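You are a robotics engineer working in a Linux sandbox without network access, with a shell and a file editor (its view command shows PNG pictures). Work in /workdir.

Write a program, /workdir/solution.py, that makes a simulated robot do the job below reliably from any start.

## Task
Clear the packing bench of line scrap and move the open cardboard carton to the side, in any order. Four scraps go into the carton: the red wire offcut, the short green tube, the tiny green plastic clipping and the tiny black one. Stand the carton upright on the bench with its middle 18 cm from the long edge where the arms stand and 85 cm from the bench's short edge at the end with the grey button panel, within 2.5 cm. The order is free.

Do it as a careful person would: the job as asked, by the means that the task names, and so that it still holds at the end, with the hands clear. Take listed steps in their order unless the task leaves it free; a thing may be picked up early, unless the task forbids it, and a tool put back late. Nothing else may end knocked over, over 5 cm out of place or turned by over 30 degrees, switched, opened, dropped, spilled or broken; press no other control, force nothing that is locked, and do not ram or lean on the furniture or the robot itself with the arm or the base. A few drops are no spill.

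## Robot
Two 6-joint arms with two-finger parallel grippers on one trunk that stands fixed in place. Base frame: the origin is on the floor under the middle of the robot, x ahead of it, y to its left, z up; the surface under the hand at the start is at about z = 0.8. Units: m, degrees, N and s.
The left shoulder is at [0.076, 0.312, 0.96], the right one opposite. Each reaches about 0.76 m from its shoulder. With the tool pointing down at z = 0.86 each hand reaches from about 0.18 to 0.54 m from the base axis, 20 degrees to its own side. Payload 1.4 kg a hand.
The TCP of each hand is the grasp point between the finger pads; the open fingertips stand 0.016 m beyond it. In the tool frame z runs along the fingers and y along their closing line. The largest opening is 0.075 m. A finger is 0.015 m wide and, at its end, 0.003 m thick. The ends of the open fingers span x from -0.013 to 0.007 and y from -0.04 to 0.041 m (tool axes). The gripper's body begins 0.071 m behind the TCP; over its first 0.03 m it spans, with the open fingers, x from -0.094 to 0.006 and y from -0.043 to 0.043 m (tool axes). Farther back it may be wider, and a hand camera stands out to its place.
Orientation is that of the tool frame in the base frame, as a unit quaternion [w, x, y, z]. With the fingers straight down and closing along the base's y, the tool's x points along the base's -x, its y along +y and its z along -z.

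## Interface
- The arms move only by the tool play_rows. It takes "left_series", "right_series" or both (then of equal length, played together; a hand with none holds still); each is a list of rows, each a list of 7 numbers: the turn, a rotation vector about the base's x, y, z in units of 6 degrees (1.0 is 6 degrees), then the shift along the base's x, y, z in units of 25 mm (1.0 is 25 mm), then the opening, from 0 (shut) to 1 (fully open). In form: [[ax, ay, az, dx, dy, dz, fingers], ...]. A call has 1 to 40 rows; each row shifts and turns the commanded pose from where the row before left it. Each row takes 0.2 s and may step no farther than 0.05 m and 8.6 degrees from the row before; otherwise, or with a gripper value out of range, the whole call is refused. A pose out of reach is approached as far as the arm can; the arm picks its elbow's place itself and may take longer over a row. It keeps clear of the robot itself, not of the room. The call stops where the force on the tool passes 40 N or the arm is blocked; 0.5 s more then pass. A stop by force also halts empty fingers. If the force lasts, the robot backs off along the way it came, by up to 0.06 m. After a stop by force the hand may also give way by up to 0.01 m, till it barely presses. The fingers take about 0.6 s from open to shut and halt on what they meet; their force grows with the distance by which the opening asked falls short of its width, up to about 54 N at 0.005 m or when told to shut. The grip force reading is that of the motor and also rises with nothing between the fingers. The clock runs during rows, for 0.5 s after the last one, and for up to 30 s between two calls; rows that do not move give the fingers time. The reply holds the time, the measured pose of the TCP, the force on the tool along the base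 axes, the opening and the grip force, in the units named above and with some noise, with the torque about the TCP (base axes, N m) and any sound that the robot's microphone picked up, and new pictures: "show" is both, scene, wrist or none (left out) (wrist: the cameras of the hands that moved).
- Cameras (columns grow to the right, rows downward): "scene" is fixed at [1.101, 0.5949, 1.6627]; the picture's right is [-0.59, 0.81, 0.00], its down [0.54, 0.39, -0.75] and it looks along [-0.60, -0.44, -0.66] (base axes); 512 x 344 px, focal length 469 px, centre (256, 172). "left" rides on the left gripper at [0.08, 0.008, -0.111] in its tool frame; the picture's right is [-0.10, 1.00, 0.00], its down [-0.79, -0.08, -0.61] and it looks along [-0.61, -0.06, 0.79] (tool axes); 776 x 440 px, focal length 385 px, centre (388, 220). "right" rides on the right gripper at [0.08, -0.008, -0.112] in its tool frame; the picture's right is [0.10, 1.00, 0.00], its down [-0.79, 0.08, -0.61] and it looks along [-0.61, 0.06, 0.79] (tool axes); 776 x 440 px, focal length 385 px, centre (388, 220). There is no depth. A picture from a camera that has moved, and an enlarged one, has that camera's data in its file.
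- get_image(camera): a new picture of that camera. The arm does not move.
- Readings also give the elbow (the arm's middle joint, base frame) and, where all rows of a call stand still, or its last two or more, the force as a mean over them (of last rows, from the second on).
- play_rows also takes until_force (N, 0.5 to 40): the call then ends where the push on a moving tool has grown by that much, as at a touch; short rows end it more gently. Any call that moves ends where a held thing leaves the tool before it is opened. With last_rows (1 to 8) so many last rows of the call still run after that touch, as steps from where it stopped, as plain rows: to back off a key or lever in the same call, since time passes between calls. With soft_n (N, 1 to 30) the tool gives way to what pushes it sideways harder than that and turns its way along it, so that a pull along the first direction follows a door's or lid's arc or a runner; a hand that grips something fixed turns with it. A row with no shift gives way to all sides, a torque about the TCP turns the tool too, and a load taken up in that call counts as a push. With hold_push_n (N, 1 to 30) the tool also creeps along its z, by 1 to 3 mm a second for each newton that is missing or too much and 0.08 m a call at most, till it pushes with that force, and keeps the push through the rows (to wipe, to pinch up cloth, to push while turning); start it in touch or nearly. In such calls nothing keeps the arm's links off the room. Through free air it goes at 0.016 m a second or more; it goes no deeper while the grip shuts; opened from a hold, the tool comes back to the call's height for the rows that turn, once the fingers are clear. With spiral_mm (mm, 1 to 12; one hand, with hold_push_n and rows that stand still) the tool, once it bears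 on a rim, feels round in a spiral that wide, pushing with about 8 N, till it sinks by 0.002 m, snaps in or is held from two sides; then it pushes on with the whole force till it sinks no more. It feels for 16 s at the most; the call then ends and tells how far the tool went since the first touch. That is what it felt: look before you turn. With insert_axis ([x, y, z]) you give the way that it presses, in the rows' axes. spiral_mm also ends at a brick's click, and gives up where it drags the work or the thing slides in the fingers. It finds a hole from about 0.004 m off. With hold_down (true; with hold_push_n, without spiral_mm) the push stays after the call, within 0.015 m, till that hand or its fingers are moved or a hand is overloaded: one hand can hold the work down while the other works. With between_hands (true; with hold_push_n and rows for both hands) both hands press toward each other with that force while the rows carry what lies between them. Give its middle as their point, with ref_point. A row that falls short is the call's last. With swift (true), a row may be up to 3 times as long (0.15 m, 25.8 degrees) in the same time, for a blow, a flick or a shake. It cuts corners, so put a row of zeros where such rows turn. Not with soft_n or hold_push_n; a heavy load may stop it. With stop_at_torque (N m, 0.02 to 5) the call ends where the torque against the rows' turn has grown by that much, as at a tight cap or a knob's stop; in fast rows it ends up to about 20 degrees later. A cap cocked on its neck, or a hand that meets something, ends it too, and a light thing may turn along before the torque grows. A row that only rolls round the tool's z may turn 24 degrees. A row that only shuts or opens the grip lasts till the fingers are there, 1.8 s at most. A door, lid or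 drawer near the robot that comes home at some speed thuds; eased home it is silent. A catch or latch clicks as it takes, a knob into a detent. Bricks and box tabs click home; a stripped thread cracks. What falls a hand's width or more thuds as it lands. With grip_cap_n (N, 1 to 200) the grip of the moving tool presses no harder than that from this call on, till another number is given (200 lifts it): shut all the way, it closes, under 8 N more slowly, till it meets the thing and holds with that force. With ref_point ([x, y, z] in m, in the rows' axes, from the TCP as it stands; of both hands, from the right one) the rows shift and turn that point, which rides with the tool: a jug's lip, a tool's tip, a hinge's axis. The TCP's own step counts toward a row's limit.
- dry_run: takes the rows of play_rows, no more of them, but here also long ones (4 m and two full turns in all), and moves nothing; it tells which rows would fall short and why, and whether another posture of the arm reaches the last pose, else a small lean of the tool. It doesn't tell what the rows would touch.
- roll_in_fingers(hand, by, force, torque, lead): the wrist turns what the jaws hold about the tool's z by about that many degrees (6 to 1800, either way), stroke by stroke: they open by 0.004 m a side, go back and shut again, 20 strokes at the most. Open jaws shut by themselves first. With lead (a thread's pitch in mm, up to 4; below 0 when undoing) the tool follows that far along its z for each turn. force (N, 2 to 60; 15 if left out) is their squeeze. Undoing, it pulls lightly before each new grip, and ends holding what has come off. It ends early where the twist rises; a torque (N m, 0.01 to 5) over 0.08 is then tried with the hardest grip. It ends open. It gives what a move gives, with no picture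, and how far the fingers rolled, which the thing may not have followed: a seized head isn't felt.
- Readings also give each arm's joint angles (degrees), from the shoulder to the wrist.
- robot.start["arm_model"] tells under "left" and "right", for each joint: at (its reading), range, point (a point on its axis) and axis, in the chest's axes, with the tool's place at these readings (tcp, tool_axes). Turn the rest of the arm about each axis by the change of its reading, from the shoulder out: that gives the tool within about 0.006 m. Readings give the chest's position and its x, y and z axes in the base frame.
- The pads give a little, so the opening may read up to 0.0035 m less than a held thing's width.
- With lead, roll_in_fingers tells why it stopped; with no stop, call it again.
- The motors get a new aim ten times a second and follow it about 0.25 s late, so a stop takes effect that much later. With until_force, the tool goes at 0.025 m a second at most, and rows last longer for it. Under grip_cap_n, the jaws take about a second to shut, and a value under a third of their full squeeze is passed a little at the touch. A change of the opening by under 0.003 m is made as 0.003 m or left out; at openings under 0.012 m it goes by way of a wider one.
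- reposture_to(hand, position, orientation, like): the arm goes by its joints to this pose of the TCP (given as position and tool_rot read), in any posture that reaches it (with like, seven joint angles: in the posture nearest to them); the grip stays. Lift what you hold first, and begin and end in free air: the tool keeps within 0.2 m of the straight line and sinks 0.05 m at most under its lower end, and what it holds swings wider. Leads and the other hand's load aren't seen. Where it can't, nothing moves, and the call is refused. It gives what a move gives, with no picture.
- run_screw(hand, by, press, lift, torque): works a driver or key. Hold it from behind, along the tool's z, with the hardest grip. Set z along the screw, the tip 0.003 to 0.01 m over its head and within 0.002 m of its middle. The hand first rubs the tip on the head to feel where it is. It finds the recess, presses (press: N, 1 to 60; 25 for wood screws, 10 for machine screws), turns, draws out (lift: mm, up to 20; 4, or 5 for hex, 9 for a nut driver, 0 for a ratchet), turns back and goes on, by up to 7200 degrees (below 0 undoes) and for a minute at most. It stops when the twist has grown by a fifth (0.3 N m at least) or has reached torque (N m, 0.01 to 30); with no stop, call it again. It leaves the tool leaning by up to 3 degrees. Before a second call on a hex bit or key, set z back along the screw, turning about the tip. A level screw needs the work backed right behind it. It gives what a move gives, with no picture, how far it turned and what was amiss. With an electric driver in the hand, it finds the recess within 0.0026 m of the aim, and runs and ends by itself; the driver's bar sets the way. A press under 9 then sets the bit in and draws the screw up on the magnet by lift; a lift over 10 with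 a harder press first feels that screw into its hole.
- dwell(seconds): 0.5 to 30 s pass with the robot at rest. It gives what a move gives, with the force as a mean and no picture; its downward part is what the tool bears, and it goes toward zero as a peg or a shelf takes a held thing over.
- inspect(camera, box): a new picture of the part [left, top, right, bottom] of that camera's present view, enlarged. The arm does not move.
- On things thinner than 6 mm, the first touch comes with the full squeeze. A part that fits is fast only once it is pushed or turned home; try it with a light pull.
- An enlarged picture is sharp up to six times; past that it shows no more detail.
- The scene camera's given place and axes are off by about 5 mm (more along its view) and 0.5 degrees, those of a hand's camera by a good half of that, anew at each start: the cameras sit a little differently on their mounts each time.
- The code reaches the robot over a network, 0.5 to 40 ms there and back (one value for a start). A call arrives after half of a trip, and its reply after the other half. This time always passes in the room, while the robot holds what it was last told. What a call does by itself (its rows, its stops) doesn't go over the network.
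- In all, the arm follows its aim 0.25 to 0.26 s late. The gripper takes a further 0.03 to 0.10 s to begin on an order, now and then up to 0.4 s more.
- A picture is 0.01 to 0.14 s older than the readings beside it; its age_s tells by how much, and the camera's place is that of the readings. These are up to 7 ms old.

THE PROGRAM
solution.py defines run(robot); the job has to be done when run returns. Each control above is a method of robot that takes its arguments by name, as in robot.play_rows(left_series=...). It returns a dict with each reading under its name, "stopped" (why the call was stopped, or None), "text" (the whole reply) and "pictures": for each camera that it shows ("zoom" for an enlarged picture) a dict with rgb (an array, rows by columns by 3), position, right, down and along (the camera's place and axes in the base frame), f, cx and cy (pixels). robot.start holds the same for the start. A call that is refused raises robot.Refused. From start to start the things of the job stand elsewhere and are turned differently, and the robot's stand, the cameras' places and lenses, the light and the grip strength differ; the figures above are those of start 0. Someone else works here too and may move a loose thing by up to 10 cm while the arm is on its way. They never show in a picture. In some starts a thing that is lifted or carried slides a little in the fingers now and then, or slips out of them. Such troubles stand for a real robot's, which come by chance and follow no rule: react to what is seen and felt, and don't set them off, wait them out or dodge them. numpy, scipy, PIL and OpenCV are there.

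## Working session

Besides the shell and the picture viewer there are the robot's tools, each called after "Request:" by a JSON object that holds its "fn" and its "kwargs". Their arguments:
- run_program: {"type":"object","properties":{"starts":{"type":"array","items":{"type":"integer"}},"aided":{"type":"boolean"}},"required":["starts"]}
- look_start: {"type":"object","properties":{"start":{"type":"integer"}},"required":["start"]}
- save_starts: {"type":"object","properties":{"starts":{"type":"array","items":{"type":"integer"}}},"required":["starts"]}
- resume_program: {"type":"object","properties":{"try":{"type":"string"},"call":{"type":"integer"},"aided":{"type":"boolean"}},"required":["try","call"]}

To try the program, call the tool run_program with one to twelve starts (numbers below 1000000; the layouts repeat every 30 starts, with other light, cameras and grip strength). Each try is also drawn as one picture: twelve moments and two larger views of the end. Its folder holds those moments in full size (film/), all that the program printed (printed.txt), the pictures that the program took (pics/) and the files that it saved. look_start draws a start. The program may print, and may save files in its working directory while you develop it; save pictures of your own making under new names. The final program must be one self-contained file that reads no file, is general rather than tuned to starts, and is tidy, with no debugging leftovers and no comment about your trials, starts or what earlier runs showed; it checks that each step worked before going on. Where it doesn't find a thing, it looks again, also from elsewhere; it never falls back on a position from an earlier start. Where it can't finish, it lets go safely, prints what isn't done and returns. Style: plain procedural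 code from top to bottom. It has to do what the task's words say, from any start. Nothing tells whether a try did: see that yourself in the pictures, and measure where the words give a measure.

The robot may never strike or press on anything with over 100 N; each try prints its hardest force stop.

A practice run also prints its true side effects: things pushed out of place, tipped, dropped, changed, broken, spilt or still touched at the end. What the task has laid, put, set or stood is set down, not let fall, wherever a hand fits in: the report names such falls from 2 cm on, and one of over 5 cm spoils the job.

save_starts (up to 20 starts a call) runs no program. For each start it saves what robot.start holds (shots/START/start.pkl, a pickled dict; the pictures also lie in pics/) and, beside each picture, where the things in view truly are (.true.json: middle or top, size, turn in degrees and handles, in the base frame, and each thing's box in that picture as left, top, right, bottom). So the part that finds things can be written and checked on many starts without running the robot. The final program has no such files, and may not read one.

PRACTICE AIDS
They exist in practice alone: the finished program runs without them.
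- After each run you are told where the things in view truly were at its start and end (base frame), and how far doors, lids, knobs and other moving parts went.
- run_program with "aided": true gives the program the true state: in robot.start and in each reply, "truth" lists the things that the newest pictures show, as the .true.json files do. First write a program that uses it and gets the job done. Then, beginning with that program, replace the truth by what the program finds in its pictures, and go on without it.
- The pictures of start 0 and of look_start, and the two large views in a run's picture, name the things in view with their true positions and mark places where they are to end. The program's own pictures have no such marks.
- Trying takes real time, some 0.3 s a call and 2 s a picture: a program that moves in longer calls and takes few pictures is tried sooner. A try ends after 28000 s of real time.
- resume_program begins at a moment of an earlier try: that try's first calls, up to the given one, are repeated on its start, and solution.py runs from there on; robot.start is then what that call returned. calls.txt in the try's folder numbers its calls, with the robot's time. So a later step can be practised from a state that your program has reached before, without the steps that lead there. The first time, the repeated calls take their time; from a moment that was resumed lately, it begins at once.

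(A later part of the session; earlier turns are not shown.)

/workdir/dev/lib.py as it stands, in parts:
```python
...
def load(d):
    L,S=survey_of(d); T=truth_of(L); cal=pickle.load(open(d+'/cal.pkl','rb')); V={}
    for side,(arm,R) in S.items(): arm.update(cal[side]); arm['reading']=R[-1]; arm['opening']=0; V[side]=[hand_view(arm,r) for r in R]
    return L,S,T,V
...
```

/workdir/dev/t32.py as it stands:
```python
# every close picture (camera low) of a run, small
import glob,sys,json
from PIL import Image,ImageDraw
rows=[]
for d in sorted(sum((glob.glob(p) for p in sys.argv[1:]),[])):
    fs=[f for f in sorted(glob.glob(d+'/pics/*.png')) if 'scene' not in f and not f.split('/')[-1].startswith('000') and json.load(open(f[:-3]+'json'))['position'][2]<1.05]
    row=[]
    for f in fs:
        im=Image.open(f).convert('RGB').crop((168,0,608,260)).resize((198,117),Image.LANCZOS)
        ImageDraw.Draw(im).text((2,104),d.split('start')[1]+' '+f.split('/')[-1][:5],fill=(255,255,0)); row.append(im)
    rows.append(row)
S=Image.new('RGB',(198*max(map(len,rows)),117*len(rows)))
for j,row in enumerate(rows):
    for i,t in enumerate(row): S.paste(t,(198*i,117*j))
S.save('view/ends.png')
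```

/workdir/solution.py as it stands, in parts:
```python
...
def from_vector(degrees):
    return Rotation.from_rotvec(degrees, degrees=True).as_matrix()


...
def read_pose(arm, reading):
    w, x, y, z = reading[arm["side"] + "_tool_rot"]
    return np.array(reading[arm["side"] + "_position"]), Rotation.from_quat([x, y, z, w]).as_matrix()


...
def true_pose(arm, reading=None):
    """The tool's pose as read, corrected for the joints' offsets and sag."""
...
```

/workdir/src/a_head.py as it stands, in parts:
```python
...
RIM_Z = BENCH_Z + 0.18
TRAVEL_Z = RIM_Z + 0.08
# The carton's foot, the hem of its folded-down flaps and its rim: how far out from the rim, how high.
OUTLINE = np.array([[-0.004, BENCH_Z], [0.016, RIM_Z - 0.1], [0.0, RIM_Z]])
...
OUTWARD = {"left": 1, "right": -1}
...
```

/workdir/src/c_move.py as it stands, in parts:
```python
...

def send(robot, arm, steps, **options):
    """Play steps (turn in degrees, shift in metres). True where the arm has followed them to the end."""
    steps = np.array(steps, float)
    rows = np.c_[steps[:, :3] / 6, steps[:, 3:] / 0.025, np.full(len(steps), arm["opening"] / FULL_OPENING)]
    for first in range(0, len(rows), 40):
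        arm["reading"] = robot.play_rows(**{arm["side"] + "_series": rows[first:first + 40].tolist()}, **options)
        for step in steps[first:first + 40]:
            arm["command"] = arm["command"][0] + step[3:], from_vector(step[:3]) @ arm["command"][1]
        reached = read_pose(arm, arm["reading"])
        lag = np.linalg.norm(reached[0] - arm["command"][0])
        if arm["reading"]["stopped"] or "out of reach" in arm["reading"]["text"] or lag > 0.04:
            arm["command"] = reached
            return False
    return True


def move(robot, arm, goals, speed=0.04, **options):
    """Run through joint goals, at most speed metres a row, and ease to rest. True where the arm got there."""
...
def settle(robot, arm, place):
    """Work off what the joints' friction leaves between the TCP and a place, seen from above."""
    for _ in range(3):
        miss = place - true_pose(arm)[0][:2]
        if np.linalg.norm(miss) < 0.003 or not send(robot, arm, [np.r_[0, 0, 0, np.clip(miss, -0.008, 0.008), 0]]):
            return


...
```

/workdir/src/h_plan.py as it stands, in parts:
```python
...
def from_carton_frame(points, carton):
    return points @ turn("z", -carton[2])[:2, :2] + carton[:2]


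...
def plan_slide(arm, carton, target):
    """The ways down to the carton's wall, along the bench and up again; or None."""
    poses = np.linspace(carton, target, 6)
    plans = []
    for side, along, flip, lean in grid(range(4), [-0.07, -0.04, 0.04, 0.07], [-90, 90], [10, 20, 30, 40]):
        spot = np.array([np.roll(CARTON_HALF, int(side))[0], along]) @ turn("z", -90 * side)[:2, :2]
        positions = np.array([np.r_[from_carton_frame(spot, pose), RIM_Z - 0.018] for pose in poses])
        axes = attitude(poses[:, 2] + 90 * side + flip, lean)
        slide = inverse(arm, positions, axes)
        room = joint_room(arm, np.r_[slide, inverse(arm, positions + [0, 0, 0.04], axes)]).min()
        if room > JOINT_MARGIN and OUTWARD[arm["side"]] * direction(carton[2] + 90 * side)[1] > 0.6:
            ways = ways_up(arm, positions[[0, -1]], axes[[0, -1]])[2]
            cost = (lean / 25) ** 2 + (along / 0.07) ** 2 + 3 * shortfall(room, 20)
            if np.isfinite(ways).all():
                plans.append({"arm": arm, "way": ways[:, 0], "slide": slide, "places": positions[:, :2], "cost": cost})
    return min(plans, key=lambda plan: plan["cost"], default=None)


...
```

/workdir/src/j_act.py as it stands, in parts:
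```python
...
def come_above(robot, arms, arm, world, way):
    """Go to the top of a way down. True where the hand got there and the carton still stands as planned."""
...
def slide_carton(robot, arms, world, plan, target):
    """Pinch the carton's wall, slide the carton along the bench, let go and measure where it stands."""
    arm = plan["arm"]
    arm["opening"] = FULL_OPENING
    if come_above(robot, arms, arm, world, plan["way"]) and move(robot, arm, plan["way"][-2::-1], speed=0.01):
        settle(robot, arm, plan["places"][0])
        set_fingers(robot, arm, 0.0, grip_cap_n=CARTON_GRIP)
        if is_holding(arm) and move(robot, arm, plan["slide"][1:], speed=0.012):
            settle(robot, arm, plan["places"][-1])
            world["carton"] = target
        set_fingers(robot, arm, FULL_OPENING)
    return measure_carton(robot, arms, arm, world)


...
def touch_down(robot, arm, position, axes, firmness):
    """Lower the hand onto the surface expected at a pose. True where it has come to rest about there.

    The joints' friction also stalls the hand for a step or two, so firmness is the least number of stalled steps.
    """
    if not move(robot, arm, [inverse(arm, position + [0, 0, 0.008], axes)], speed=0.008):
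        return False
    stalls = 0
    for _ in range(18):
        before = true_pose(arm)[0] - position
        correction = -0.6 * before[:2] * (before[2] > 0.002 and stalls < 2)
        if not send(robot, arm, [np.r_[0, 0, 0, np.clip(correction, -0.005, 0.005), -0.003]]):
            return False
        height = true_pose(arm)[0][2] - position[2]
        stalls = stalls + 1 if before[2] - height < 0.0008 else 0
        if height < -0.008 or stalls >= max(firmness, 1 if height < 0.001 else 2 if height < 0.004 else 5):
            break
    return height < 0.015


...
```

```bash
cd /workdir && python3 - <<'E'
import re
def sub(path,old,new):
    s=open(path).read(); assert s.count(old)==1,(path,old,s.count(old)); open(path,'w').write(s.replace(old,new))
sub('src/c_move.py','''def send(robot, arm, steps, **options):''','''def lag(arm):
    """How far the hand, as read, trails its command."""
    return arm["command"][0] - read_pose(arm, arm["reading"])[0]


def send(robot, arm, steps, **options):''')
sub('src/c_move.py','''        reached = read_pose(arm, arm["reading"])
        lag = np.linalg.norm(reached[0] - arm["command"][0])
        if arm["reading"]["stopped"] or "out of reach" in arm["reading"]["text"] or lag > 0.04:
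            arm["command"] = reached
            return False
    return True
''','''        reached, behind = read_pose(arm, arm["reading"]), np.linalg.norm(lag(arm))
        cut_short = arm["reading"]["stopped"] or "out of reach" in arm["reading"]["text"]
        # Above the carton nothing holds the hand back, so a large lag there means that the command is miscounted.
        if cut_short or (behind > 0.015 and max(reached[0][2], arm["command"][0][2]) > RIM_Z + 0.05):
            arm["command"] = reached
        if cut_short or behind > 0.04:
            return False
    return True
''')
sub('src/a_head.py','''TRAVEL_Z = RIM_Z + 0.08
''','''WALL_GRIP_Z = RIM_Z - 0.018
TRAVEL_Z = RIM_Z + 0.08
''')
sub('src/h_plan.py','from_carton_frame(spot, pose), RIM_Z - 0.018]','from_carton_frame(spot, pose), WALL_GRIP_Z]')
sub('src/j_act.py','''    if come_above(robot, arms, arm, world, plan["way"]) and move(robot, arm, plan["way"][-2::-1], speed=0.01):
        settle(''','''    lowered = come_above(robot, arms, arm, world, plan["way"]) and move(robot, arm, plan["way"][-2::-1], speed=0.01)
    # A hand that stays too high stands on the rim, not astride the wall.
    if lowered and true_pose(arm)[0][2] < WALL_GRIP_Z + 0.008:
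        settle(''')
sub('src/j_act.py','''        correction = -0.6 * before[:2] * (before[2] > 0.002 and stalls < 2)
        if not send(robot, arm, [np.r_[0, 0, 0, np.clip(correction, -0.005, 0.005), -0.003]]):
''','''        free = before[2] > 0.002 and stalls < 2 and np.linalg.norm(lag(arm)[:2]) < 0.013
        if not send(robot, arm, [np.r_[0, 0, 0, np.clip(-0.6 * before[:2] * free, -0.005, 0.005), -0.003]]):
''')
E
cat src/*.py > solution.py; cp solution.py final_v2.py; python3 -m pyflakes solution.py 2>&1 | head; awk 'length>120' solution.py; python3 -c "import solution"; diff final_v1.py solution.py
cat > dev/t41.py <<'E'
# lateral lag in touch-downs
exec(open('/workdir/dev/lib.py').read())
out=[]
for d in sorted(sum((glob.glob(p) for p in sys.argv[1:]),[])):
    try: L=pickle.load(open(d+'/log.pkl','rb'))
    except Exception: continue
    C={s:read_pose({'side':s},L[0][1]) for s in OUTWARD}
    for j,(t,r) in enumerate(L[1:],1):
        for s in OUTWARD:
            if s+'_series' in r['kw']:
                for row in np.array(r['kw'][s+'_series']): C[s]=C[s][0]+row[3:6]*.025,from_vector(row[:3]*6)@C[s][1]
                p,A=read_pose({'side':s},r); lg=(p-C[s][0])*1e3
                if r['stopped']: C[s]=p,A
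                if 'touch_down' in t:
                    out.append(np.linalg.norm(lg[:2]))
                    if out[-1]>12: print(d[5:],j,t[-30:],lg.round())
print(len(out),np.percentile(out,[5,50,95,99,100]).round(1))
E
python3 dev/t41.py 'runs/013*' 'runs/014*' 'runs/019*' | tail -50
```

```text
python3.13: No module named pyflakes
28a29
> WALL_GRIP_Z = RIM_Z - 0.018
213a215,219
> def lag(arm):
>     """How far the hand, as read, trails its command."""
>     return arm["command"][0] - read_pose(arm, arm["reading"])[0]
> 
> 
222,224c228,231
<         reached = read_pose(arm, arm["reading"])
<         lag = np.linalg.norm(reached[0] - arm["command"][0])
<         if arm["reading"]["stopped"] or "out of reach" in arm["reading"]["text"] or lag > 0.04:
---
>         reached, behind = read_pose(arm, arm["reading"]), np.linalg.norm(lag(arm))
>         cut_short = arm["reading"]["stopped"] or "out of reach" in arm["reading"]["text"]
>         # Above the carton nothing holds the hand back, so a large lag there means that the command is miscounted.
>         if cut_short or (behind > 0.015 and max(reached[0][2], arm["command"][0][2]) > RIM_Z + 0.05):
225a233
>         if cut_short or behind > 0.04:
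770c778
<         positions = np.array([np.r_[from_carton_frame(spot, pose), RIM_Z - 0.018] for pose in poses])
---
>         positions = np.array([np.r_[from_carton_frame(spot, pose), WALL_GRIP_Z] for pose in poses])
986c994,996
<     if come_above(robot, arms, arm, world, plan["way"]) and move(robot, arm, plan["way"][-2::-1], speed=0.01):
---
>     lowered = come_above(robot, arms, arm, world, plan["way"]) and move(robot, arm, plan["way"][-2::-1], speed=0.01)
>     # A hand that stays too high stands on the rim, not astride the wall.
>     if lowered and true_pose(arm)[0][2] < WALL_GRIP_Z + 0.008:
1021,1022c1031,1032
<         correction = -0.6 * before[:2] * (before[2] > 0.002 and stalls < 2)
<         if not send(robot, arm, [np.r_[0, 0, 0, np.clip(correction, -0.005, 0.005), -0.003]]):
---
>         free = before[2] > 0.002 and stalls < 2 and np.linalg.norm(lag(arm)[:2]) < 0.013
>         if not send(robot, arm, [np.r_[0, 0, 0, np.clip(-0.6 * before[:2] * free, -0.005, 0.005), -0.003]]):
013_start60 113 _in_carton/set_down/touch_down [12.  8. 17.]
013_start60 114 _in_carton/set_down/touch_down [13.  8. 20.]
013_start60 115 _in_carton/set_down/touch_down [15. 11. 23.]
1602 [ 0.8  2.3  3.8  5.3 18.7]
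```

```bash
cd /workdir && python3 dev/t32.py 'runs/018*' && python3 -c "
from PIL import Image
im=Image.open('view/ends.png'); print(im.size); im.crop((0,0,min(im.size[0],1980),im.size[1])).save('view/ends.png')"
```

```text
(2970, 1287)
```

View /workdir/view/ends.png

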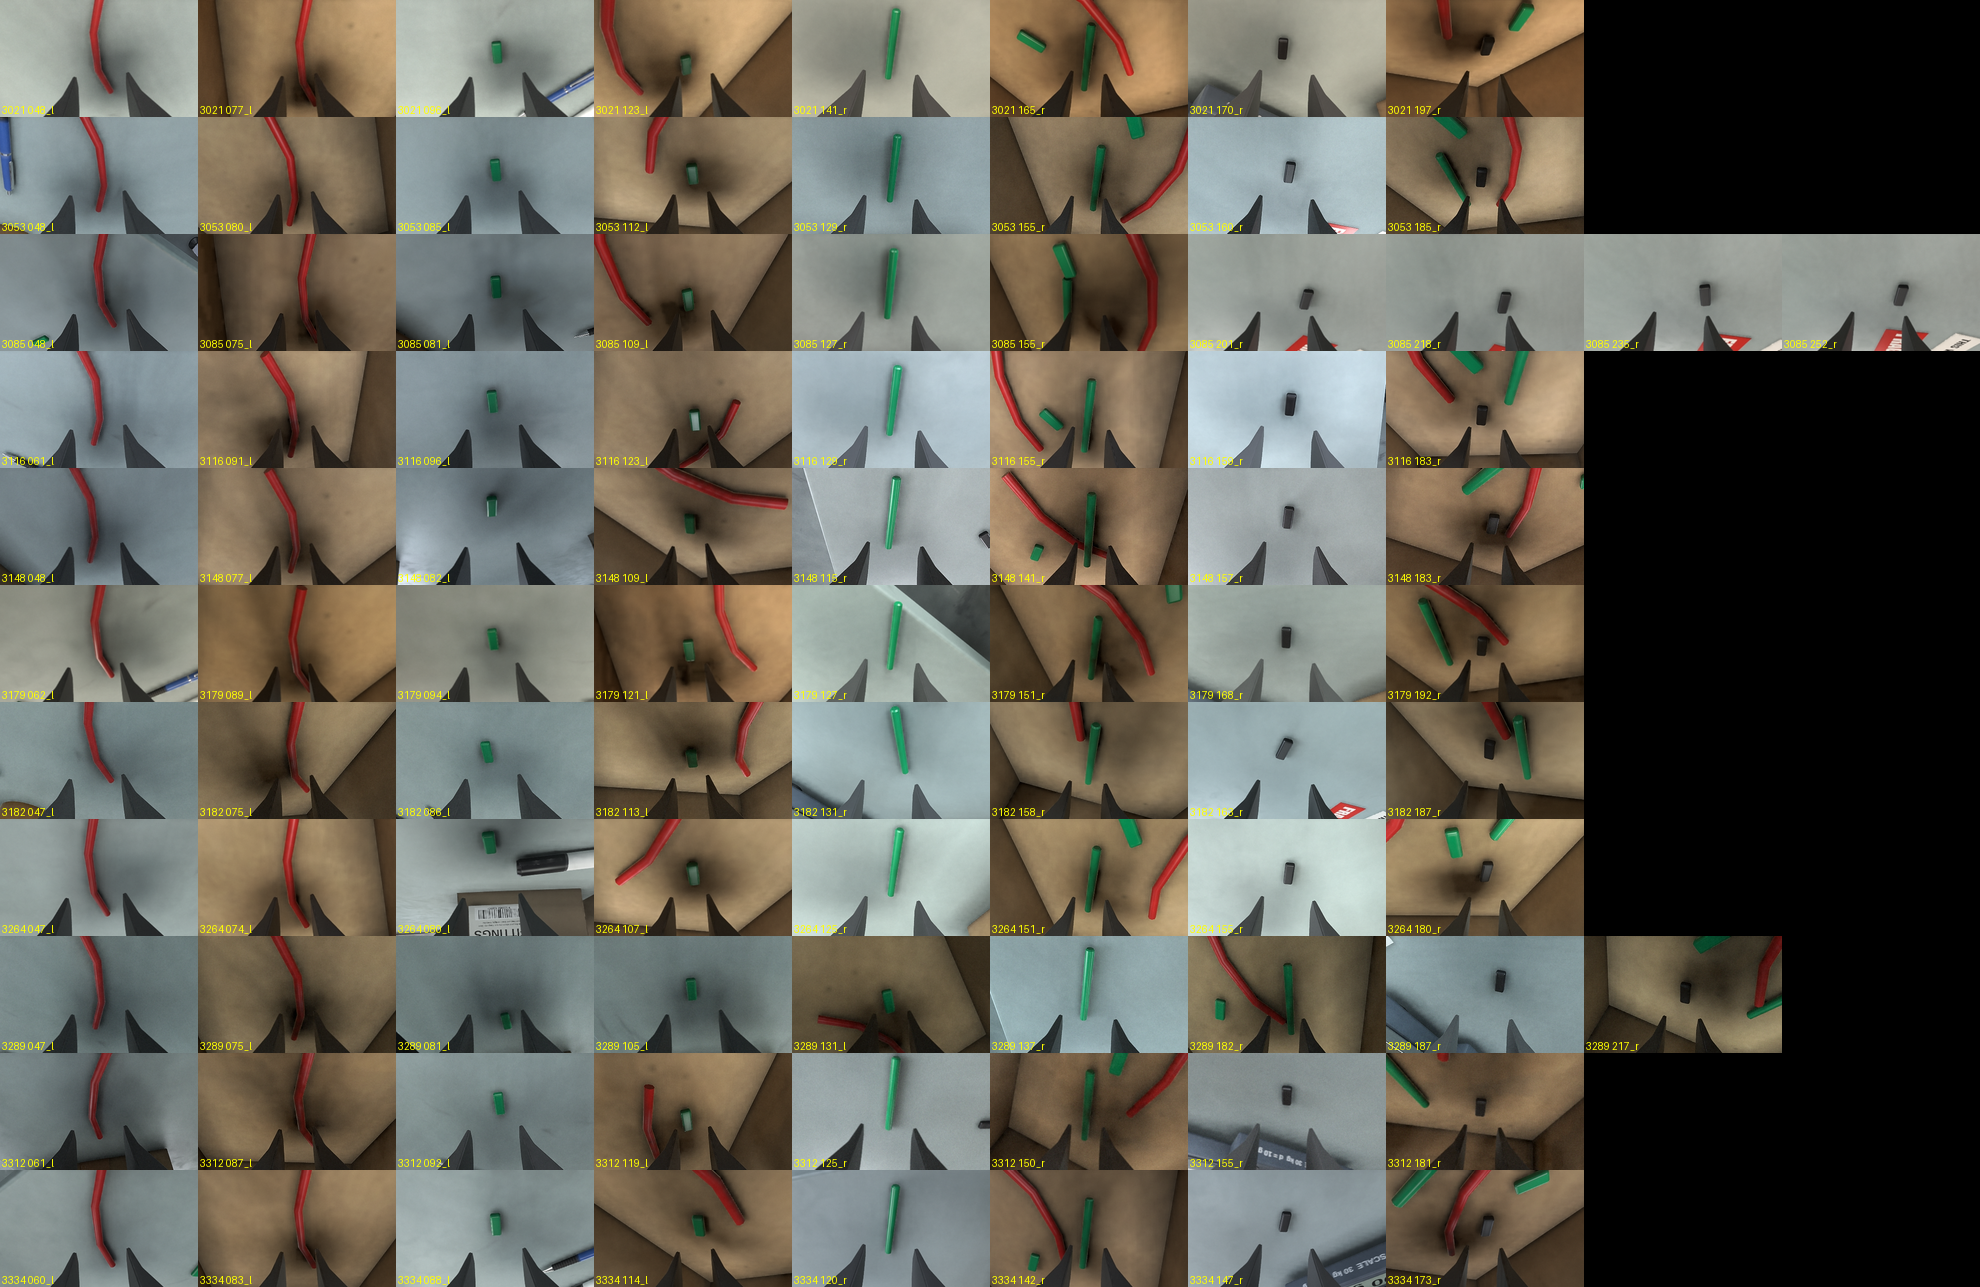

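Request:
{"fn": "run_program", "kwargs": {"starts": [4015,4052,4090,4127,4164,4201,4238,4276,4313,4349,4386,4423]}}

```text
start 4015: the program ran to its end; ended at 320 s after 159 calls; force stops 0; side effects: none; picture: runs/020_start4015/film.png
truly, at the start (base frame, m): red wire offcut middle [0.375, 0.52, 0.804], turned 29.0 degrees; open cardboard box middle [0.499, 0.186, 0.89], turned -90.0 degrees; plastic clipping middle [0.498, 0.485, 0.803], turned -30.0 degrees; packing bench top [0.73, 0.125, 0.8], turned -90.0 degrees; green tube offcut middle [0.49, -0.364, 0.804], turned -96.0 degrees; plastic clipping middle [0.566, -0.436, 0.803], turned -64.0 degrees; shipping label middle [0.64, -0.54, 0.801], turned -85.0 degrees; shipping label middle [0.73, -0.53, 0.801], turned -94.0 degrees; pen middle [0.63, 0.6, 0.805], turned -96.0 degrees
truly, at the end (base frame, m): red wire offcut middle [0.477, -0.052, 0.81], turned -79.0 degrees; open cardboard box middle [0.496, -0.051, 0.89], turned -89.0 degrees; plastic clipping middle [0.535, -0.077, 0.809], turned -71.0 degrees; packing bench top [0.73, 0.125, 0.8], turned -90.0 degrees
truly, parts that move: tare key slides from 0 (shut) to 2 (open) mm: -0 at the start, -0 to -0 on the way, -0 at the end
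Done: the four scraps lie in the carton, and the carton stands at its place.

start 4052: the program ran to its end; ended at 439 s after 215 calls; force stops 0; side effects: none; picture: runs/020_start4052/film.png
truly, at the start (base frame, m): red wire offcut middle [0.579, 0.513, 0.804], turned 86.0 degrees; open cardboard box middle [0.55, 0.038, 0.89], turned -90.0 degrees; plastic clipping middle [0.588, 0.376, 0.803], turned -106.0 degrees; packing bench top [0.83, 0.025, 0.8], turned -90.0 degrees; green tube offcut middle [0.624, -0.506, 0.804], turned 63.0 degrees; plastic clipping middle [0.567, -0.544, 0.803], turned 100.0 degrees; pen middle [0.73, 0.5, 0.805], turned -96.0 degrees; marker pen middle [0.8, 0.48, 0.809], turned -82.0 degrees
truly, at the end (base frame, m): red wire offcut middle [0.641, -0.178, 0.81], turned -68.0 degrees; open cardboard box middle [0.596, -0.152, 0.89], turned -90.0 degrees; plastic clipping middle [0.601, -0.214, 0.809], turned -91.0 degrees; packing bench top [0.83, 0.025, 0.8], turned -90.0 degrees
truly, parts that move: tare key slides from 0 (shut) to 2 (open) mm: -0 at the start, -0 to -0 on the way, -0 at the end
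Done: the four scraps lie in the carton, and the carton stands at its place.

start 4090: the program ran to its end; ended at 327 s after 163 calls; force stops 0; side effects: none; picture: runs/020_start4090/film.png
truly, at the start (base frame, m): red wire offcut middle [0.385, 0.524, 0.804], turned 77.0 degrees; open cardboard box middle [0.51, 0.151, 0.89], turned -90.0 degrees; plastic clipping middle [0.549, 0.407, 0.803], turned 39.0 degrees; packing bench top [0.73, 0.025, 0.8], turned -90.0 degrees; green tube offcut middle [0.476, -0.466, 0.804], turned 165.0 degrees; pen middle [0.63, 0.5, 0.805], turned -96.0 degrees; marker pen middle [0.7, 0.48, 0.809], turned -82.0 degrees; packing tape roll middle [0.66, 0.7, 0.824], turned -90.0 degrees; shipping label middle [0.64, -0.64, 0.801], turned -85.0 degrees
truly, at the end (base frame, m): red wire offcut middle [0.471, -0.178, 0.81], turned -85.0 degrees; open cardboard box middle [0.49, -0.154, 0.89], turned -91.0 degrees; plastic clipping middle [0.529, -0.168, 0.809], turned -74.0 degrees; packing bench top [0.73, 0.025, 0.8], turned -90.0 degrees
truly, parts that move: barcode scanner trigger turns from 0 (shut) to 12 (open) degrees: -0 at the start, -0 to -0 on the way, -0 at the end; tare key slides from 0 (shut) to 2 (open) mm: -0 at the start, -0 to -0 on the way, -0 at the end
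Done: the four scraps lie in the carton, and the carton stands at its place.

start 4127: the program ran to its end; ended at 359 s after 175 calls; force stops 0; side effects: none; picture: runs/020_start4127/film.png
truly, at the start (base frame, m): red wire offcut middle [0.452, 0.538, 0.804], turned 144.0 degrees; open cardboard box middle [0.481, 0.004, 0.89], turned -90.0 degrees; packing bench top [0.68, 0.025, 0.8], turned -90.0 degrees; pen middle [0.58, 0.5, 0.805], turned -96.0 degrees; marker pen middle [0.65, 0.48, 0.809], turned -82.0 degrees; shipping label middle [0.59, -0.64, 0.801], turned -85.0 degrees; shipping label middle [0.68, -0.63, 0.801], turned -94.0 degrees
truly, at the end (base frame, m): red wire offcut middle [0.468, -0.178, 0.81], turned 63.0 degrees; open cardboard box middle [0.441, -0.153, 0.89], turned -90.0 degrees; plastic clipping middle [0.416, -0.155, 0.809], turned -75.0 degrees; packing bench top [0.68, 0.025, 0.8], turned -90.0 degrees
truly, parts that move: barcode scanner trigger turns from 0 (shut) to 12 (open) degrees: -0 at the start, -0 to -0 on the way, -0 at the end; tare key slides from 0 (shut) to 2 (open) mm: -0 at the start, -0 to -0 on the way, -0 at the end
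Done: the four scraps lie in the carton, and the carton stands at its place.

start 4164: the program ran to its end; ended at 339 s after 168 calls; force stops 0; side effects: none; picture: runs/020_start4164/film.png
truly, at the start (base frame, m): red wire offcut middle [0.425, 0.472, 0.804], turned -53.0 degrees; open cardboard box middle [0.459, 0.08, 0.89], turned -90.0 degrees; plastic clipping middle [0.677, 0.386, 0.803], turned -174.0 degrees; packing bench top [0.73, 0.025, 0.8], turned -90.0 degrees; green tube offcut middle [0.539, -0.447, 0.804], turned -169.0 degrees; plastic clipping middle [0.471, -0.462, 0.803], turned -32.0 degrees; pen middle [0.63, 0.5, 0.805], turned -96.0 degrees; marker pen middle [0.7, 0.48, 0.809], turned -82.0 degrees; packing tape roll middle [0.66, 0.7, 0.824], turned -90.0 degrees; shipping label middle [0.64, -0.64, 0.801], turned -85.0 degrees
truly, at the end (base frame, m): red wire offcut middle [0.507, -0.182, 0.81], turned -74.0 degrees; open cardboard box middle [0.498, -0.155, 0.89], turned -90.0 degrees; plastic clipping middle [0.535, -0.126, 0.809], turned -120.0 degrees
truly, parts that move: barcode scanner trigger turns from 0 (shut) to 12 (open) degrees: -0 at the start, -0 to -0 on the way, -0 at the end; tare key slides from 0 (shut) to 2 (open) mm: -0 at the start, -0 to -0 on the way, -0 at the end
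Done: the four scraps lie in the carton, and the carton stands at its place.

start 4201: the program ran to its end; ended at 361 s after 173 calls; force stops 0; side effects: none; picture: runs/020_start4201/film.png
truly, at the start (base frame, m): red wire offcut middle [0.432, 0.553, 0.804], turned 93.0 degrees; open cardboard box middle [0.447, 0.048, 0.89], turned -90.0 degrees; green tube offcut middle [0.433, -0.55, 0.804], turned 102.0 degrees; plastic clipping middle [0.523, -0.544, 0.803], turned 91.0 degrees; pen middle [0.63, 0.5, 0.805], turned -96.0 degrees; marker pen middle [0.7, 0.48, 0.809], turned -82.0 degrees; packing tape roll middle [0.66, 0.7, 0.824], turned -90.0 degrees; shipping label middle [0.64, -0.64, 0.801], turned -85.0 degrees
truly, at the end (base frame, m): red wire offcut middle [0.511, -0.167, 0.81], turned -82.0 degrees; open cardboard box middle [0.498, -0.142, 0.89], turned -90.0 degrees; plastic clipping middle [0.54, -0.143, 0.809], turned -73.0 degrees; green tube offcut middle [0.472, -0.136, 0.81], turned -102.0 degrees; plastic clipping middle [0.537, -0.082, 0.809], turned -86.0 degrees
truly, parts that move: barcode scanner trigger turns from 0 (shut) to 12 (open) degrees: -0 at the start, -0 to -0 on the way, -0 at the end; tare key slides from 0 (shut) to 2 (open) mm: -0 at the start, -0 to -0 on the way, -0 at the end
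Done: the four scraps lie in the carton, and the carton stands at its place.

start 4238: the program ran to its end; ended at 368 s after 177 calls; force stops 0; side effects: none; picture: runs/020_start4238/film.png
truly, at the start (base frame, m): red wire offcut middle [0.353, 0.532, 0.804], turned -50.0 degrees; open cardboard box middle [0.518, 0.145, 0.89], turned -90.0 degrees; plastic clipping middle [0.532, 0.382, 0.803], turned -141.0 degrees; packing bench top [0.68, 0.075, 0.8], turned -90.0 degrees; green tube offcut middle [0.384, -0.36, 0.804], turned -45.0 degrees; plastic clipping middle [0.58, -0.317, 0.803], turned 39.0 degrees; pen middle [0.58, 0.55, 0.805], turned -96.0 degrees; marker pen middle [0.65, 0.53, 0.809], turned -82.0 degrees; shipping label middle [0.59, -0.59, 0.801], turned -85.0 degrees; shipping label middle [0.68, -0.58, 0.801], turned -94.0 degrees; packing tape roll middle [0.61, 0.75, 0.824], turned -90.0 degrees; small cardboard box middle [0.82, 0.48, 0.845], turned -93.0 degrees
truly, at the end (base frame, m): red wire offcut middle [0.458, -0.136, 0.81], turned -84.0 degrees; open cardboard box middle [0.447, -0.105, 0.89], turned -90.0 degrees; plastic clipping middle [0.478, -0.113, 0.809], turned 64.0 degrees; packing bench top [0.68, 0.075, 0.8], turned -90.0 degrees
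truly, parts that move: barcode scanner trigger turns from 0 (shut) to 12 (open) degrees: -0 at the start, -0 to -0 on the way, -0 at the end; tare key slides from 0 (shut) to 2 (open) mm: -0 at the start, -0 to -0 on the way, -0 at the end
Done: the four scraps lie in the carton, and the carton stands at its place.

start 4276: the program ran to its end; ended at 390 s after 188 calls; force stops 0; side effects: none; picture: runs/020_start4276/film.png
truly, at the start (base frame, m): red wire offcut middle [0.594, 0.44, 0.804], turned -103.0 degrees; open cardboard box middle [0.478, 0.047, 0.89], turned -90.0 degrees; plastic clipping middle [0.469, 0.371, 0.803], turned -32.0 degrees; packing bench top [0.78, 0.075, 0.8], turned -90.0 degrees; green tube offcut middle [0.59, -0.412, 0.804], turned 127.0 degrees; pen middle [0.68, 0.55, 0.805], turned -96.0 degrees; shipping label middle [0.69, -0.59, 0.801], turned -85.0 degrees; marker pen middle [0.75, 0.53, 0.809], turned -82.0 degrees; packing tape roll middle [0.71, 0.75, 0.824], turned -90.0 degrees
truly, at the end (base frame, m): red wire offcut middle [0.547, -0.124, 0.81], turned 105.0 degrees; open cardboard box middle [0.547, -0.096, 0.89], turned -90.0 degrees; plastic clipping middle [0.585, -0.068, 0.809], turned 62.0 degrees; packing bench top [0.78, 0.075, 0.8], turned -90.0 degrees; green tube offcut middle [0.596, -0.121, 0.81], turned 120.0 degrees; plastic clipping middle [0.56, -0.032, 0.809], turned 74.0 degrees
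truly, parts that move: tare key slides from 0 (shut) to 2 (open) mm: -0 at the start, -0 to -0 on the way, -0 at the end
Done: the four scraps lie in the carton, and the carton stands at its place.

start 4313: the program ran to its end; ended at 354 s after 168 calls; force stops 0; side effects: none; picture: runs/020_start4313/film.png
truly, at the start (base frame, m): red wire offcut middle [0.543, 0.509, 0.804], turned -76.0 degrees; open cardboard box middle [0.521, 0.059, 0.89], turned -90.0 degrees; plastic clipping middle [0.417, 0.375, 0.803], turned -118.0 degrees; green tube offcut middle [0.505, -0.408, 0.804], turned -96.0 degrees; plastic clipping middle [0.526, -0.528, 0.803], turned -76.0 degrees; pen middle [0.63, 0.5, 0.805], turned -96.0 degrees; packing tape roll middle [0.66, 0.7, 0.824], turned -90.0 degrees; marker pen middle [0.7, 0.48, 0.809], turned -82.0 degrees; shipping label middle [0.64, -0.64, 0.801], turned -85.0 degrees
truly, at the end (base frame, m): red wire offcut middle [0.456, -0.119, 0.81], turned 67.0 degrees; open cardboard box middle [0.495, -0.149, 0.89], turned -90.0 degrees; plastic clipping middle [0.497, -0.18, 0.809], turned 112.0 degrees
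truly, parts that move: barcode scanner trigger turns from 0 (shut) to 12 (open) degrees: -0 at the start, -0 to -0 on the way, -0 at the end; tare key slides from 0 (shut) to 2 (open) mm: -0 at the start, -0 to -0 on the way, -0 at the end
Done: the four scraps lie in the carton, and the carton stands at its place.

start 4349: the program ran to its end; ended at 374 s after 181 calls; force stops 0; side effects: none; picture: runs/020_start4349/film.png
truly, at the start (base frame, m): red wire offcut middle [0.502, 0.533, 0.804], turned -46.0 degrees; open cardboard box middle [0.483, 0.131, 0.89], turned -90.0 degrees; plastic clipping middle [0.499, 0.352, 0.803], turned -178.0 degrees; packing bench top [0.73, 0.075, 0.8], turned -90.0 degrees; green tube offcut middle [0.354, -0.445, 0.804], turned -150.0 degrees; pen middle [0.63, 0.55, 0.805], turned -96.0 degrees; shipping label middle [0.64, -0.59, 0.801], turned -85.0 degrees; marker pen middle [0.7, 0.53, 0.809], turned -82.0 degrees; packing tape roll middle [0.66, 0.75, 0.824], turned -90.0 degrees; shipping label middle [0.73, -0.58, 0.801], turned -94.0 degrees
truly, at the end (base frame, m): red wire offcut middle [0.541, -0.137, 0.81], turned -111.0 degrees; open cardboard box middle [0.497, -0.102, 0.89], turned -90.0 degrees; plastic clipping middle [0.502, -0.134, 0.809], turned 110.0 degrees; packing bench top [0.73, 0.075, 0.8], turned -90.0 degrees
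truly, parts that move: barcode scanner trigger turns from 0 (shut) to 12 (open) degrees: -0 at the start, -0 to -0 on the way, -0 at the end; tare key slides from 0 (shut) to 2 (open) mm: -0 at the start, -0 to -0 on the way, -0 at the end
Done: the four scraps lie in the carton, and the carton stands at its place.

start 4386: the program ran to its end; ended at 446 s after 216 calls; force stops 0; side effects: none; picture: runs/020_start4386/film.png
truly, at the start (base frame, m): red wire offcut middle [0.456, 0.474, 0.804], turned -90.0 degrees; open cardboard box middle [0.511, 0.151, 0.89], turned -90.0 degrees; plastic clipping middle [0.583, 0.508, 0.803], turned 166.0 degrees; packing bench top [0.73, 0.025, 0.8], turned -90.0 degrees; green tube offcut middle [0.354, -0.358, 0.804], turned 175.0 degrees; plastic clipping middle [0.437, -0.444, 0.803], turned -29.0 degrees; pen middle [0.63, 0.5, 0.805], turned -96.0 degrees; packing tape roll middle [0.66, 0.7, 0.824], turned -90.0 degrees; marker pen middle [0.7, 0.48, 0.809], turned -82.0 degrees; shipping label middle [0.64, -0.64, 0.801], turned -85.0 degrees
truly, at the end (base frame, m): red wire offcut middle [0.457, -0.151, 0.81], turned 98.0 degrees; open cardboard box middle [0.495, -0.15, 0.89], turned -89.0 degrees; plastic clipping middle [0.529, -0.178, 0.809], turned 108.0 degrees; green tube offcut middle [0.532, -0.124, 0.81], turned -100.0 degrees
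truly, parts that move: barcode scanner trigger turns from 0 (shut) to 12 (open) degrees: -0 at the start, -0 to -0 on the way, -0 at the end; tare key slides from 0 (shut) to 2 (open) mm: -0 at the start, -0 to -0 on the way, -0 at the end
Done: the four scraps lie in the carton, and the carton stands at its place.

start 4423: the program ran to its end; ended at 350 s after 171 calls; force stops 0; side effects: none; picture: runs/020_start4423/film.png
truly, at the start (base frame, m): red wire offcut middle [0.447, 0.349, 0.804], turned -32.0 degrees; open cardboard box middle [0.519, -0.067, 0.89], turned -90.0 degrees; plastic clipping middle [0.544, 0.209, 0.803], turned 33.0 degrees; packing bench top [0.73, -0.025, 0.8], turned -90.0 degrees; green tube offcut middle [0.458, -0.45, 0.804], turned 52.0 degrees; plastic clipping middle [0.387, -0.436, 0.803], turned 178.0 degrees; pen middle [0.63, 0.45, 0.805], turned -96.0 degrees; marker pen middle [0.7, 0.43, 0.809], turned -82.0 degrees; packing tape roll middle [0.66, 0.65, 0.824], turned -90.0 degrees
truly, at the end (base frame, m): red wire offcut middle [0.506, -0.225, 0.81], turned -69.0 degrees; open cardboard box middle [0.493, -0.205, 0.89], turned -90.0 degrees; plastic clipping middle [0.531, -0.201, 0.809], turned -82.0 degrees; packing bench top [0.73, -0.025, 0.8], turned -90.0 degrees
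truly, parts that move: barcode scanner trigger turns from 0 (shut) to 12 (open) degrees: -0 at the start, -0 to -0 on the way, -0 at the end; tare key slides from 0 (shut) to 2 (open) mm: -0 at the start, -0 to -0 on the way, -0 at the end
Done: the four scraps lie in the carton, and the carton stands at its place.
```

```bash
cd /workdir && python3 dev/t32.py 'runs/020*' && python3 -c "
from PIL import Image
print(Image.open('view/ends.png').size)"; ls runs/020_start4052
```

```text
(1782, 1404)
calls.txt
film
film.png
pics
printed.txt
solution.py
```

View /workdir/view/ends.png

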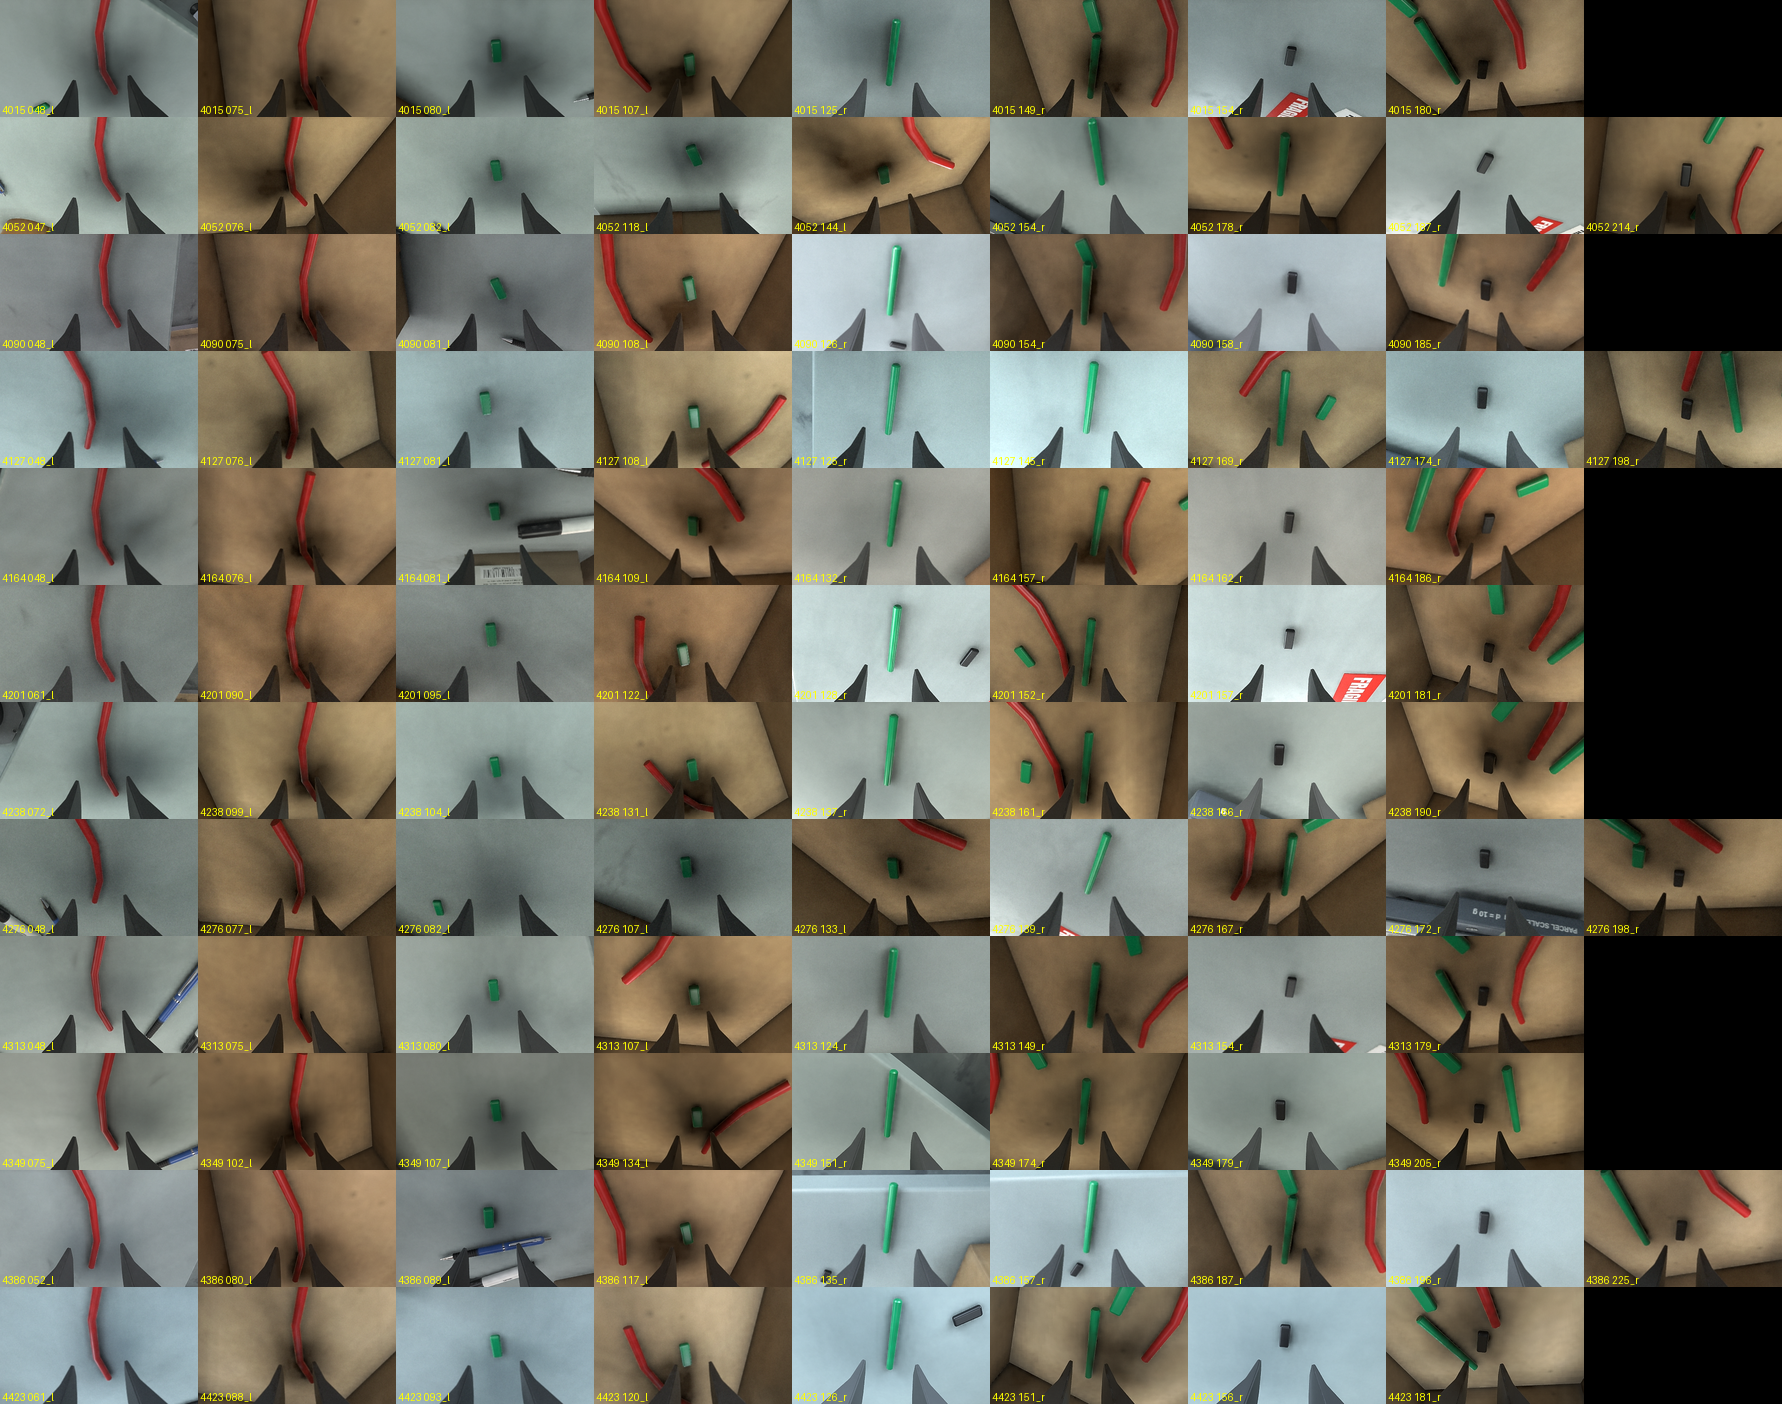

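```bash
cd /workdir && head -5 runs/020_start4052/calls.txt; wc -l runs/020_start4052/calls.txt; ls runs/020_start4052/pics | grep png | tr '\n' ' '; cat dev/rebuild.py | head -40
```

```text
1 3.6 s play_rows
2 7.1 s play_rows
3 7.2 s get_image
4 9.7 s play_rows
5 12.1 s play_rows
215 runs/020_start4052/calls.txt
000_left.png 000_right.png 000_scene.png 004_scene.png 006_left.png 007_left.png 009_left.png 010_left.png 011_left.png 013_left.png 014_left.png 016_left.png 017_left.png 018_left.png 020_left.png 021_left.png 023_left.png 024_right.png 026_right.png 027_right.png 028_right.png 030_right.png 031_right.png 033_right.png 034_right.png 035_right.png 037_right.png 038_right.png 040_right.png 041_right.png 043_scene.png 044_left.png 046_scene.png 047_left.png 062_left.png 064_scene.png 076_left.png 079_left.png 081_scene.png 082_left.png 097_left.png 098_left.png 099_left.png 100_left.png 102_left.png 103_left.png 104_scene.png 112_left.png 113_left.png 115_scene.png 116_left.png 117_scene.png 118_left.png 132_left.png 133_scene.png 144_left.png 147_right.png 149_scene.png 150_right.png 151_right.png 152_scene.png 154_right.png 166_right.png 167_scene.png 178_right.png 181_right.png 182_scene.png 183_right.png 184_right.png 185_scene.png 187_right.png 201_right.png 202_scene.png 214_right.png 217_right.png 218_right.png 219_scene.png 220_right.png 221_scene.png 222_right.png 223_right.png 224_scene.png 232_right.png 234_right.png 235_scene.png 237_scene.png 238_right.png 239_right.png 240_scene.png 242_scene.png 243_right.png 244_right.png 245_scene.png 247_scene.png # readings rebuilt from the saved pictures of a run without a log; ref is a logged run of the same start
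from PIL import Image
def rebuild(d, ref, side, numbers):
    L=pickle.load(open(ref+'/log.pkl','rb')); arm=make_arm(L[0][1],side)
    r0=[r for t,r in L[1:] if side in r.get('pictures',{})][3]
    p,A=read_pose(arm,r0); v=make_view(r0['pictures'][side]); at=(v['position']-p)@A; M=A.T@v['axes']
    R=[]
    for f in sorted(glob.glob(f'{d}/pics/*_{side}.json')):
        if int(f.split('/')[-1][:3]) not in numbers: continue
        j=json.load(open(f)); j['rgb']=np.array(Image.open(f[:-4]+'png').convert('RGB')); v=make_view(j)
        A=v['axes']@M.T; p=v['position']-A@at; q=inverse(arm,p,A); x,y,z,w=Rotation.from_matrix(A).as_quat()
        R.append({side+'_position':p,side+'_tool_rot':[w,x,y,z],side+'_joint angles':np.insert(q,2,0),side+'_gripper_width':0.0,'pictures':{side:j}})
    return arm,R
```

```bash
cd /workdir && cat > dev/t42.py <<'E'
# a sheet of a run's pictures between two numbers: t42.py out run a b [run a b ...]
import glob,sys
from PIL import Image,ImageDraw
out=sys.argv[1]; A=sys.argv[2:]; T=[]
for d,a,b in zip(A[::3],A[1::3],A[2::3]):
    for f in sorted(glob.glob(d+'/pics/*.png')):
        n=int(f.split('/')[-1][:3])
        if int(a)<=n<=int(b):
            im=Image.open(f).convert('RGB').resize((480,272),Image.LANCZOS); ImageDraw.Draw(im).text((2,2),d.split('start')[1]+' '+f.split('/')[-1][:9],fill=(255,255,0)); T.append(im)
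S=Image.new('RGB',(480*4,272*((len(T)+3)//4)))
for i,t in enumerate(T): S.paste(t,(480*(i%4),272*(i//4)))
S.save(out)
E
python3 dev/t42.py view/a.png runs/020_start4052 79 118; python3 dev/t42.py view/b.png runs/020_start4127 123 146 runs/020_start4386 133 157; for s in 4127 4386; do ls runs/020_start$s/pics | grep png | awk -F_ '$1>120 && $1<170' | tr '\n' ' '; echo; done
```

```text
121_right.png 122_scene.png 123_right.png 124_scene.png 125_right.png 137_right.png 138_right.png 139_right.png 140_right.png 142_right.png 143_right.png 144_scene.png 145_right.png 157_right.png 158_scene.png 169_right.png 
121_scene.png 129_left.png 130_left.png 131_scene.png 133_right.png 134_scene.png 135_right.png 150_right.png 151_right.png 152_right.png 154_right.png 155_right.png 156_scene.png 157_right.png 
```

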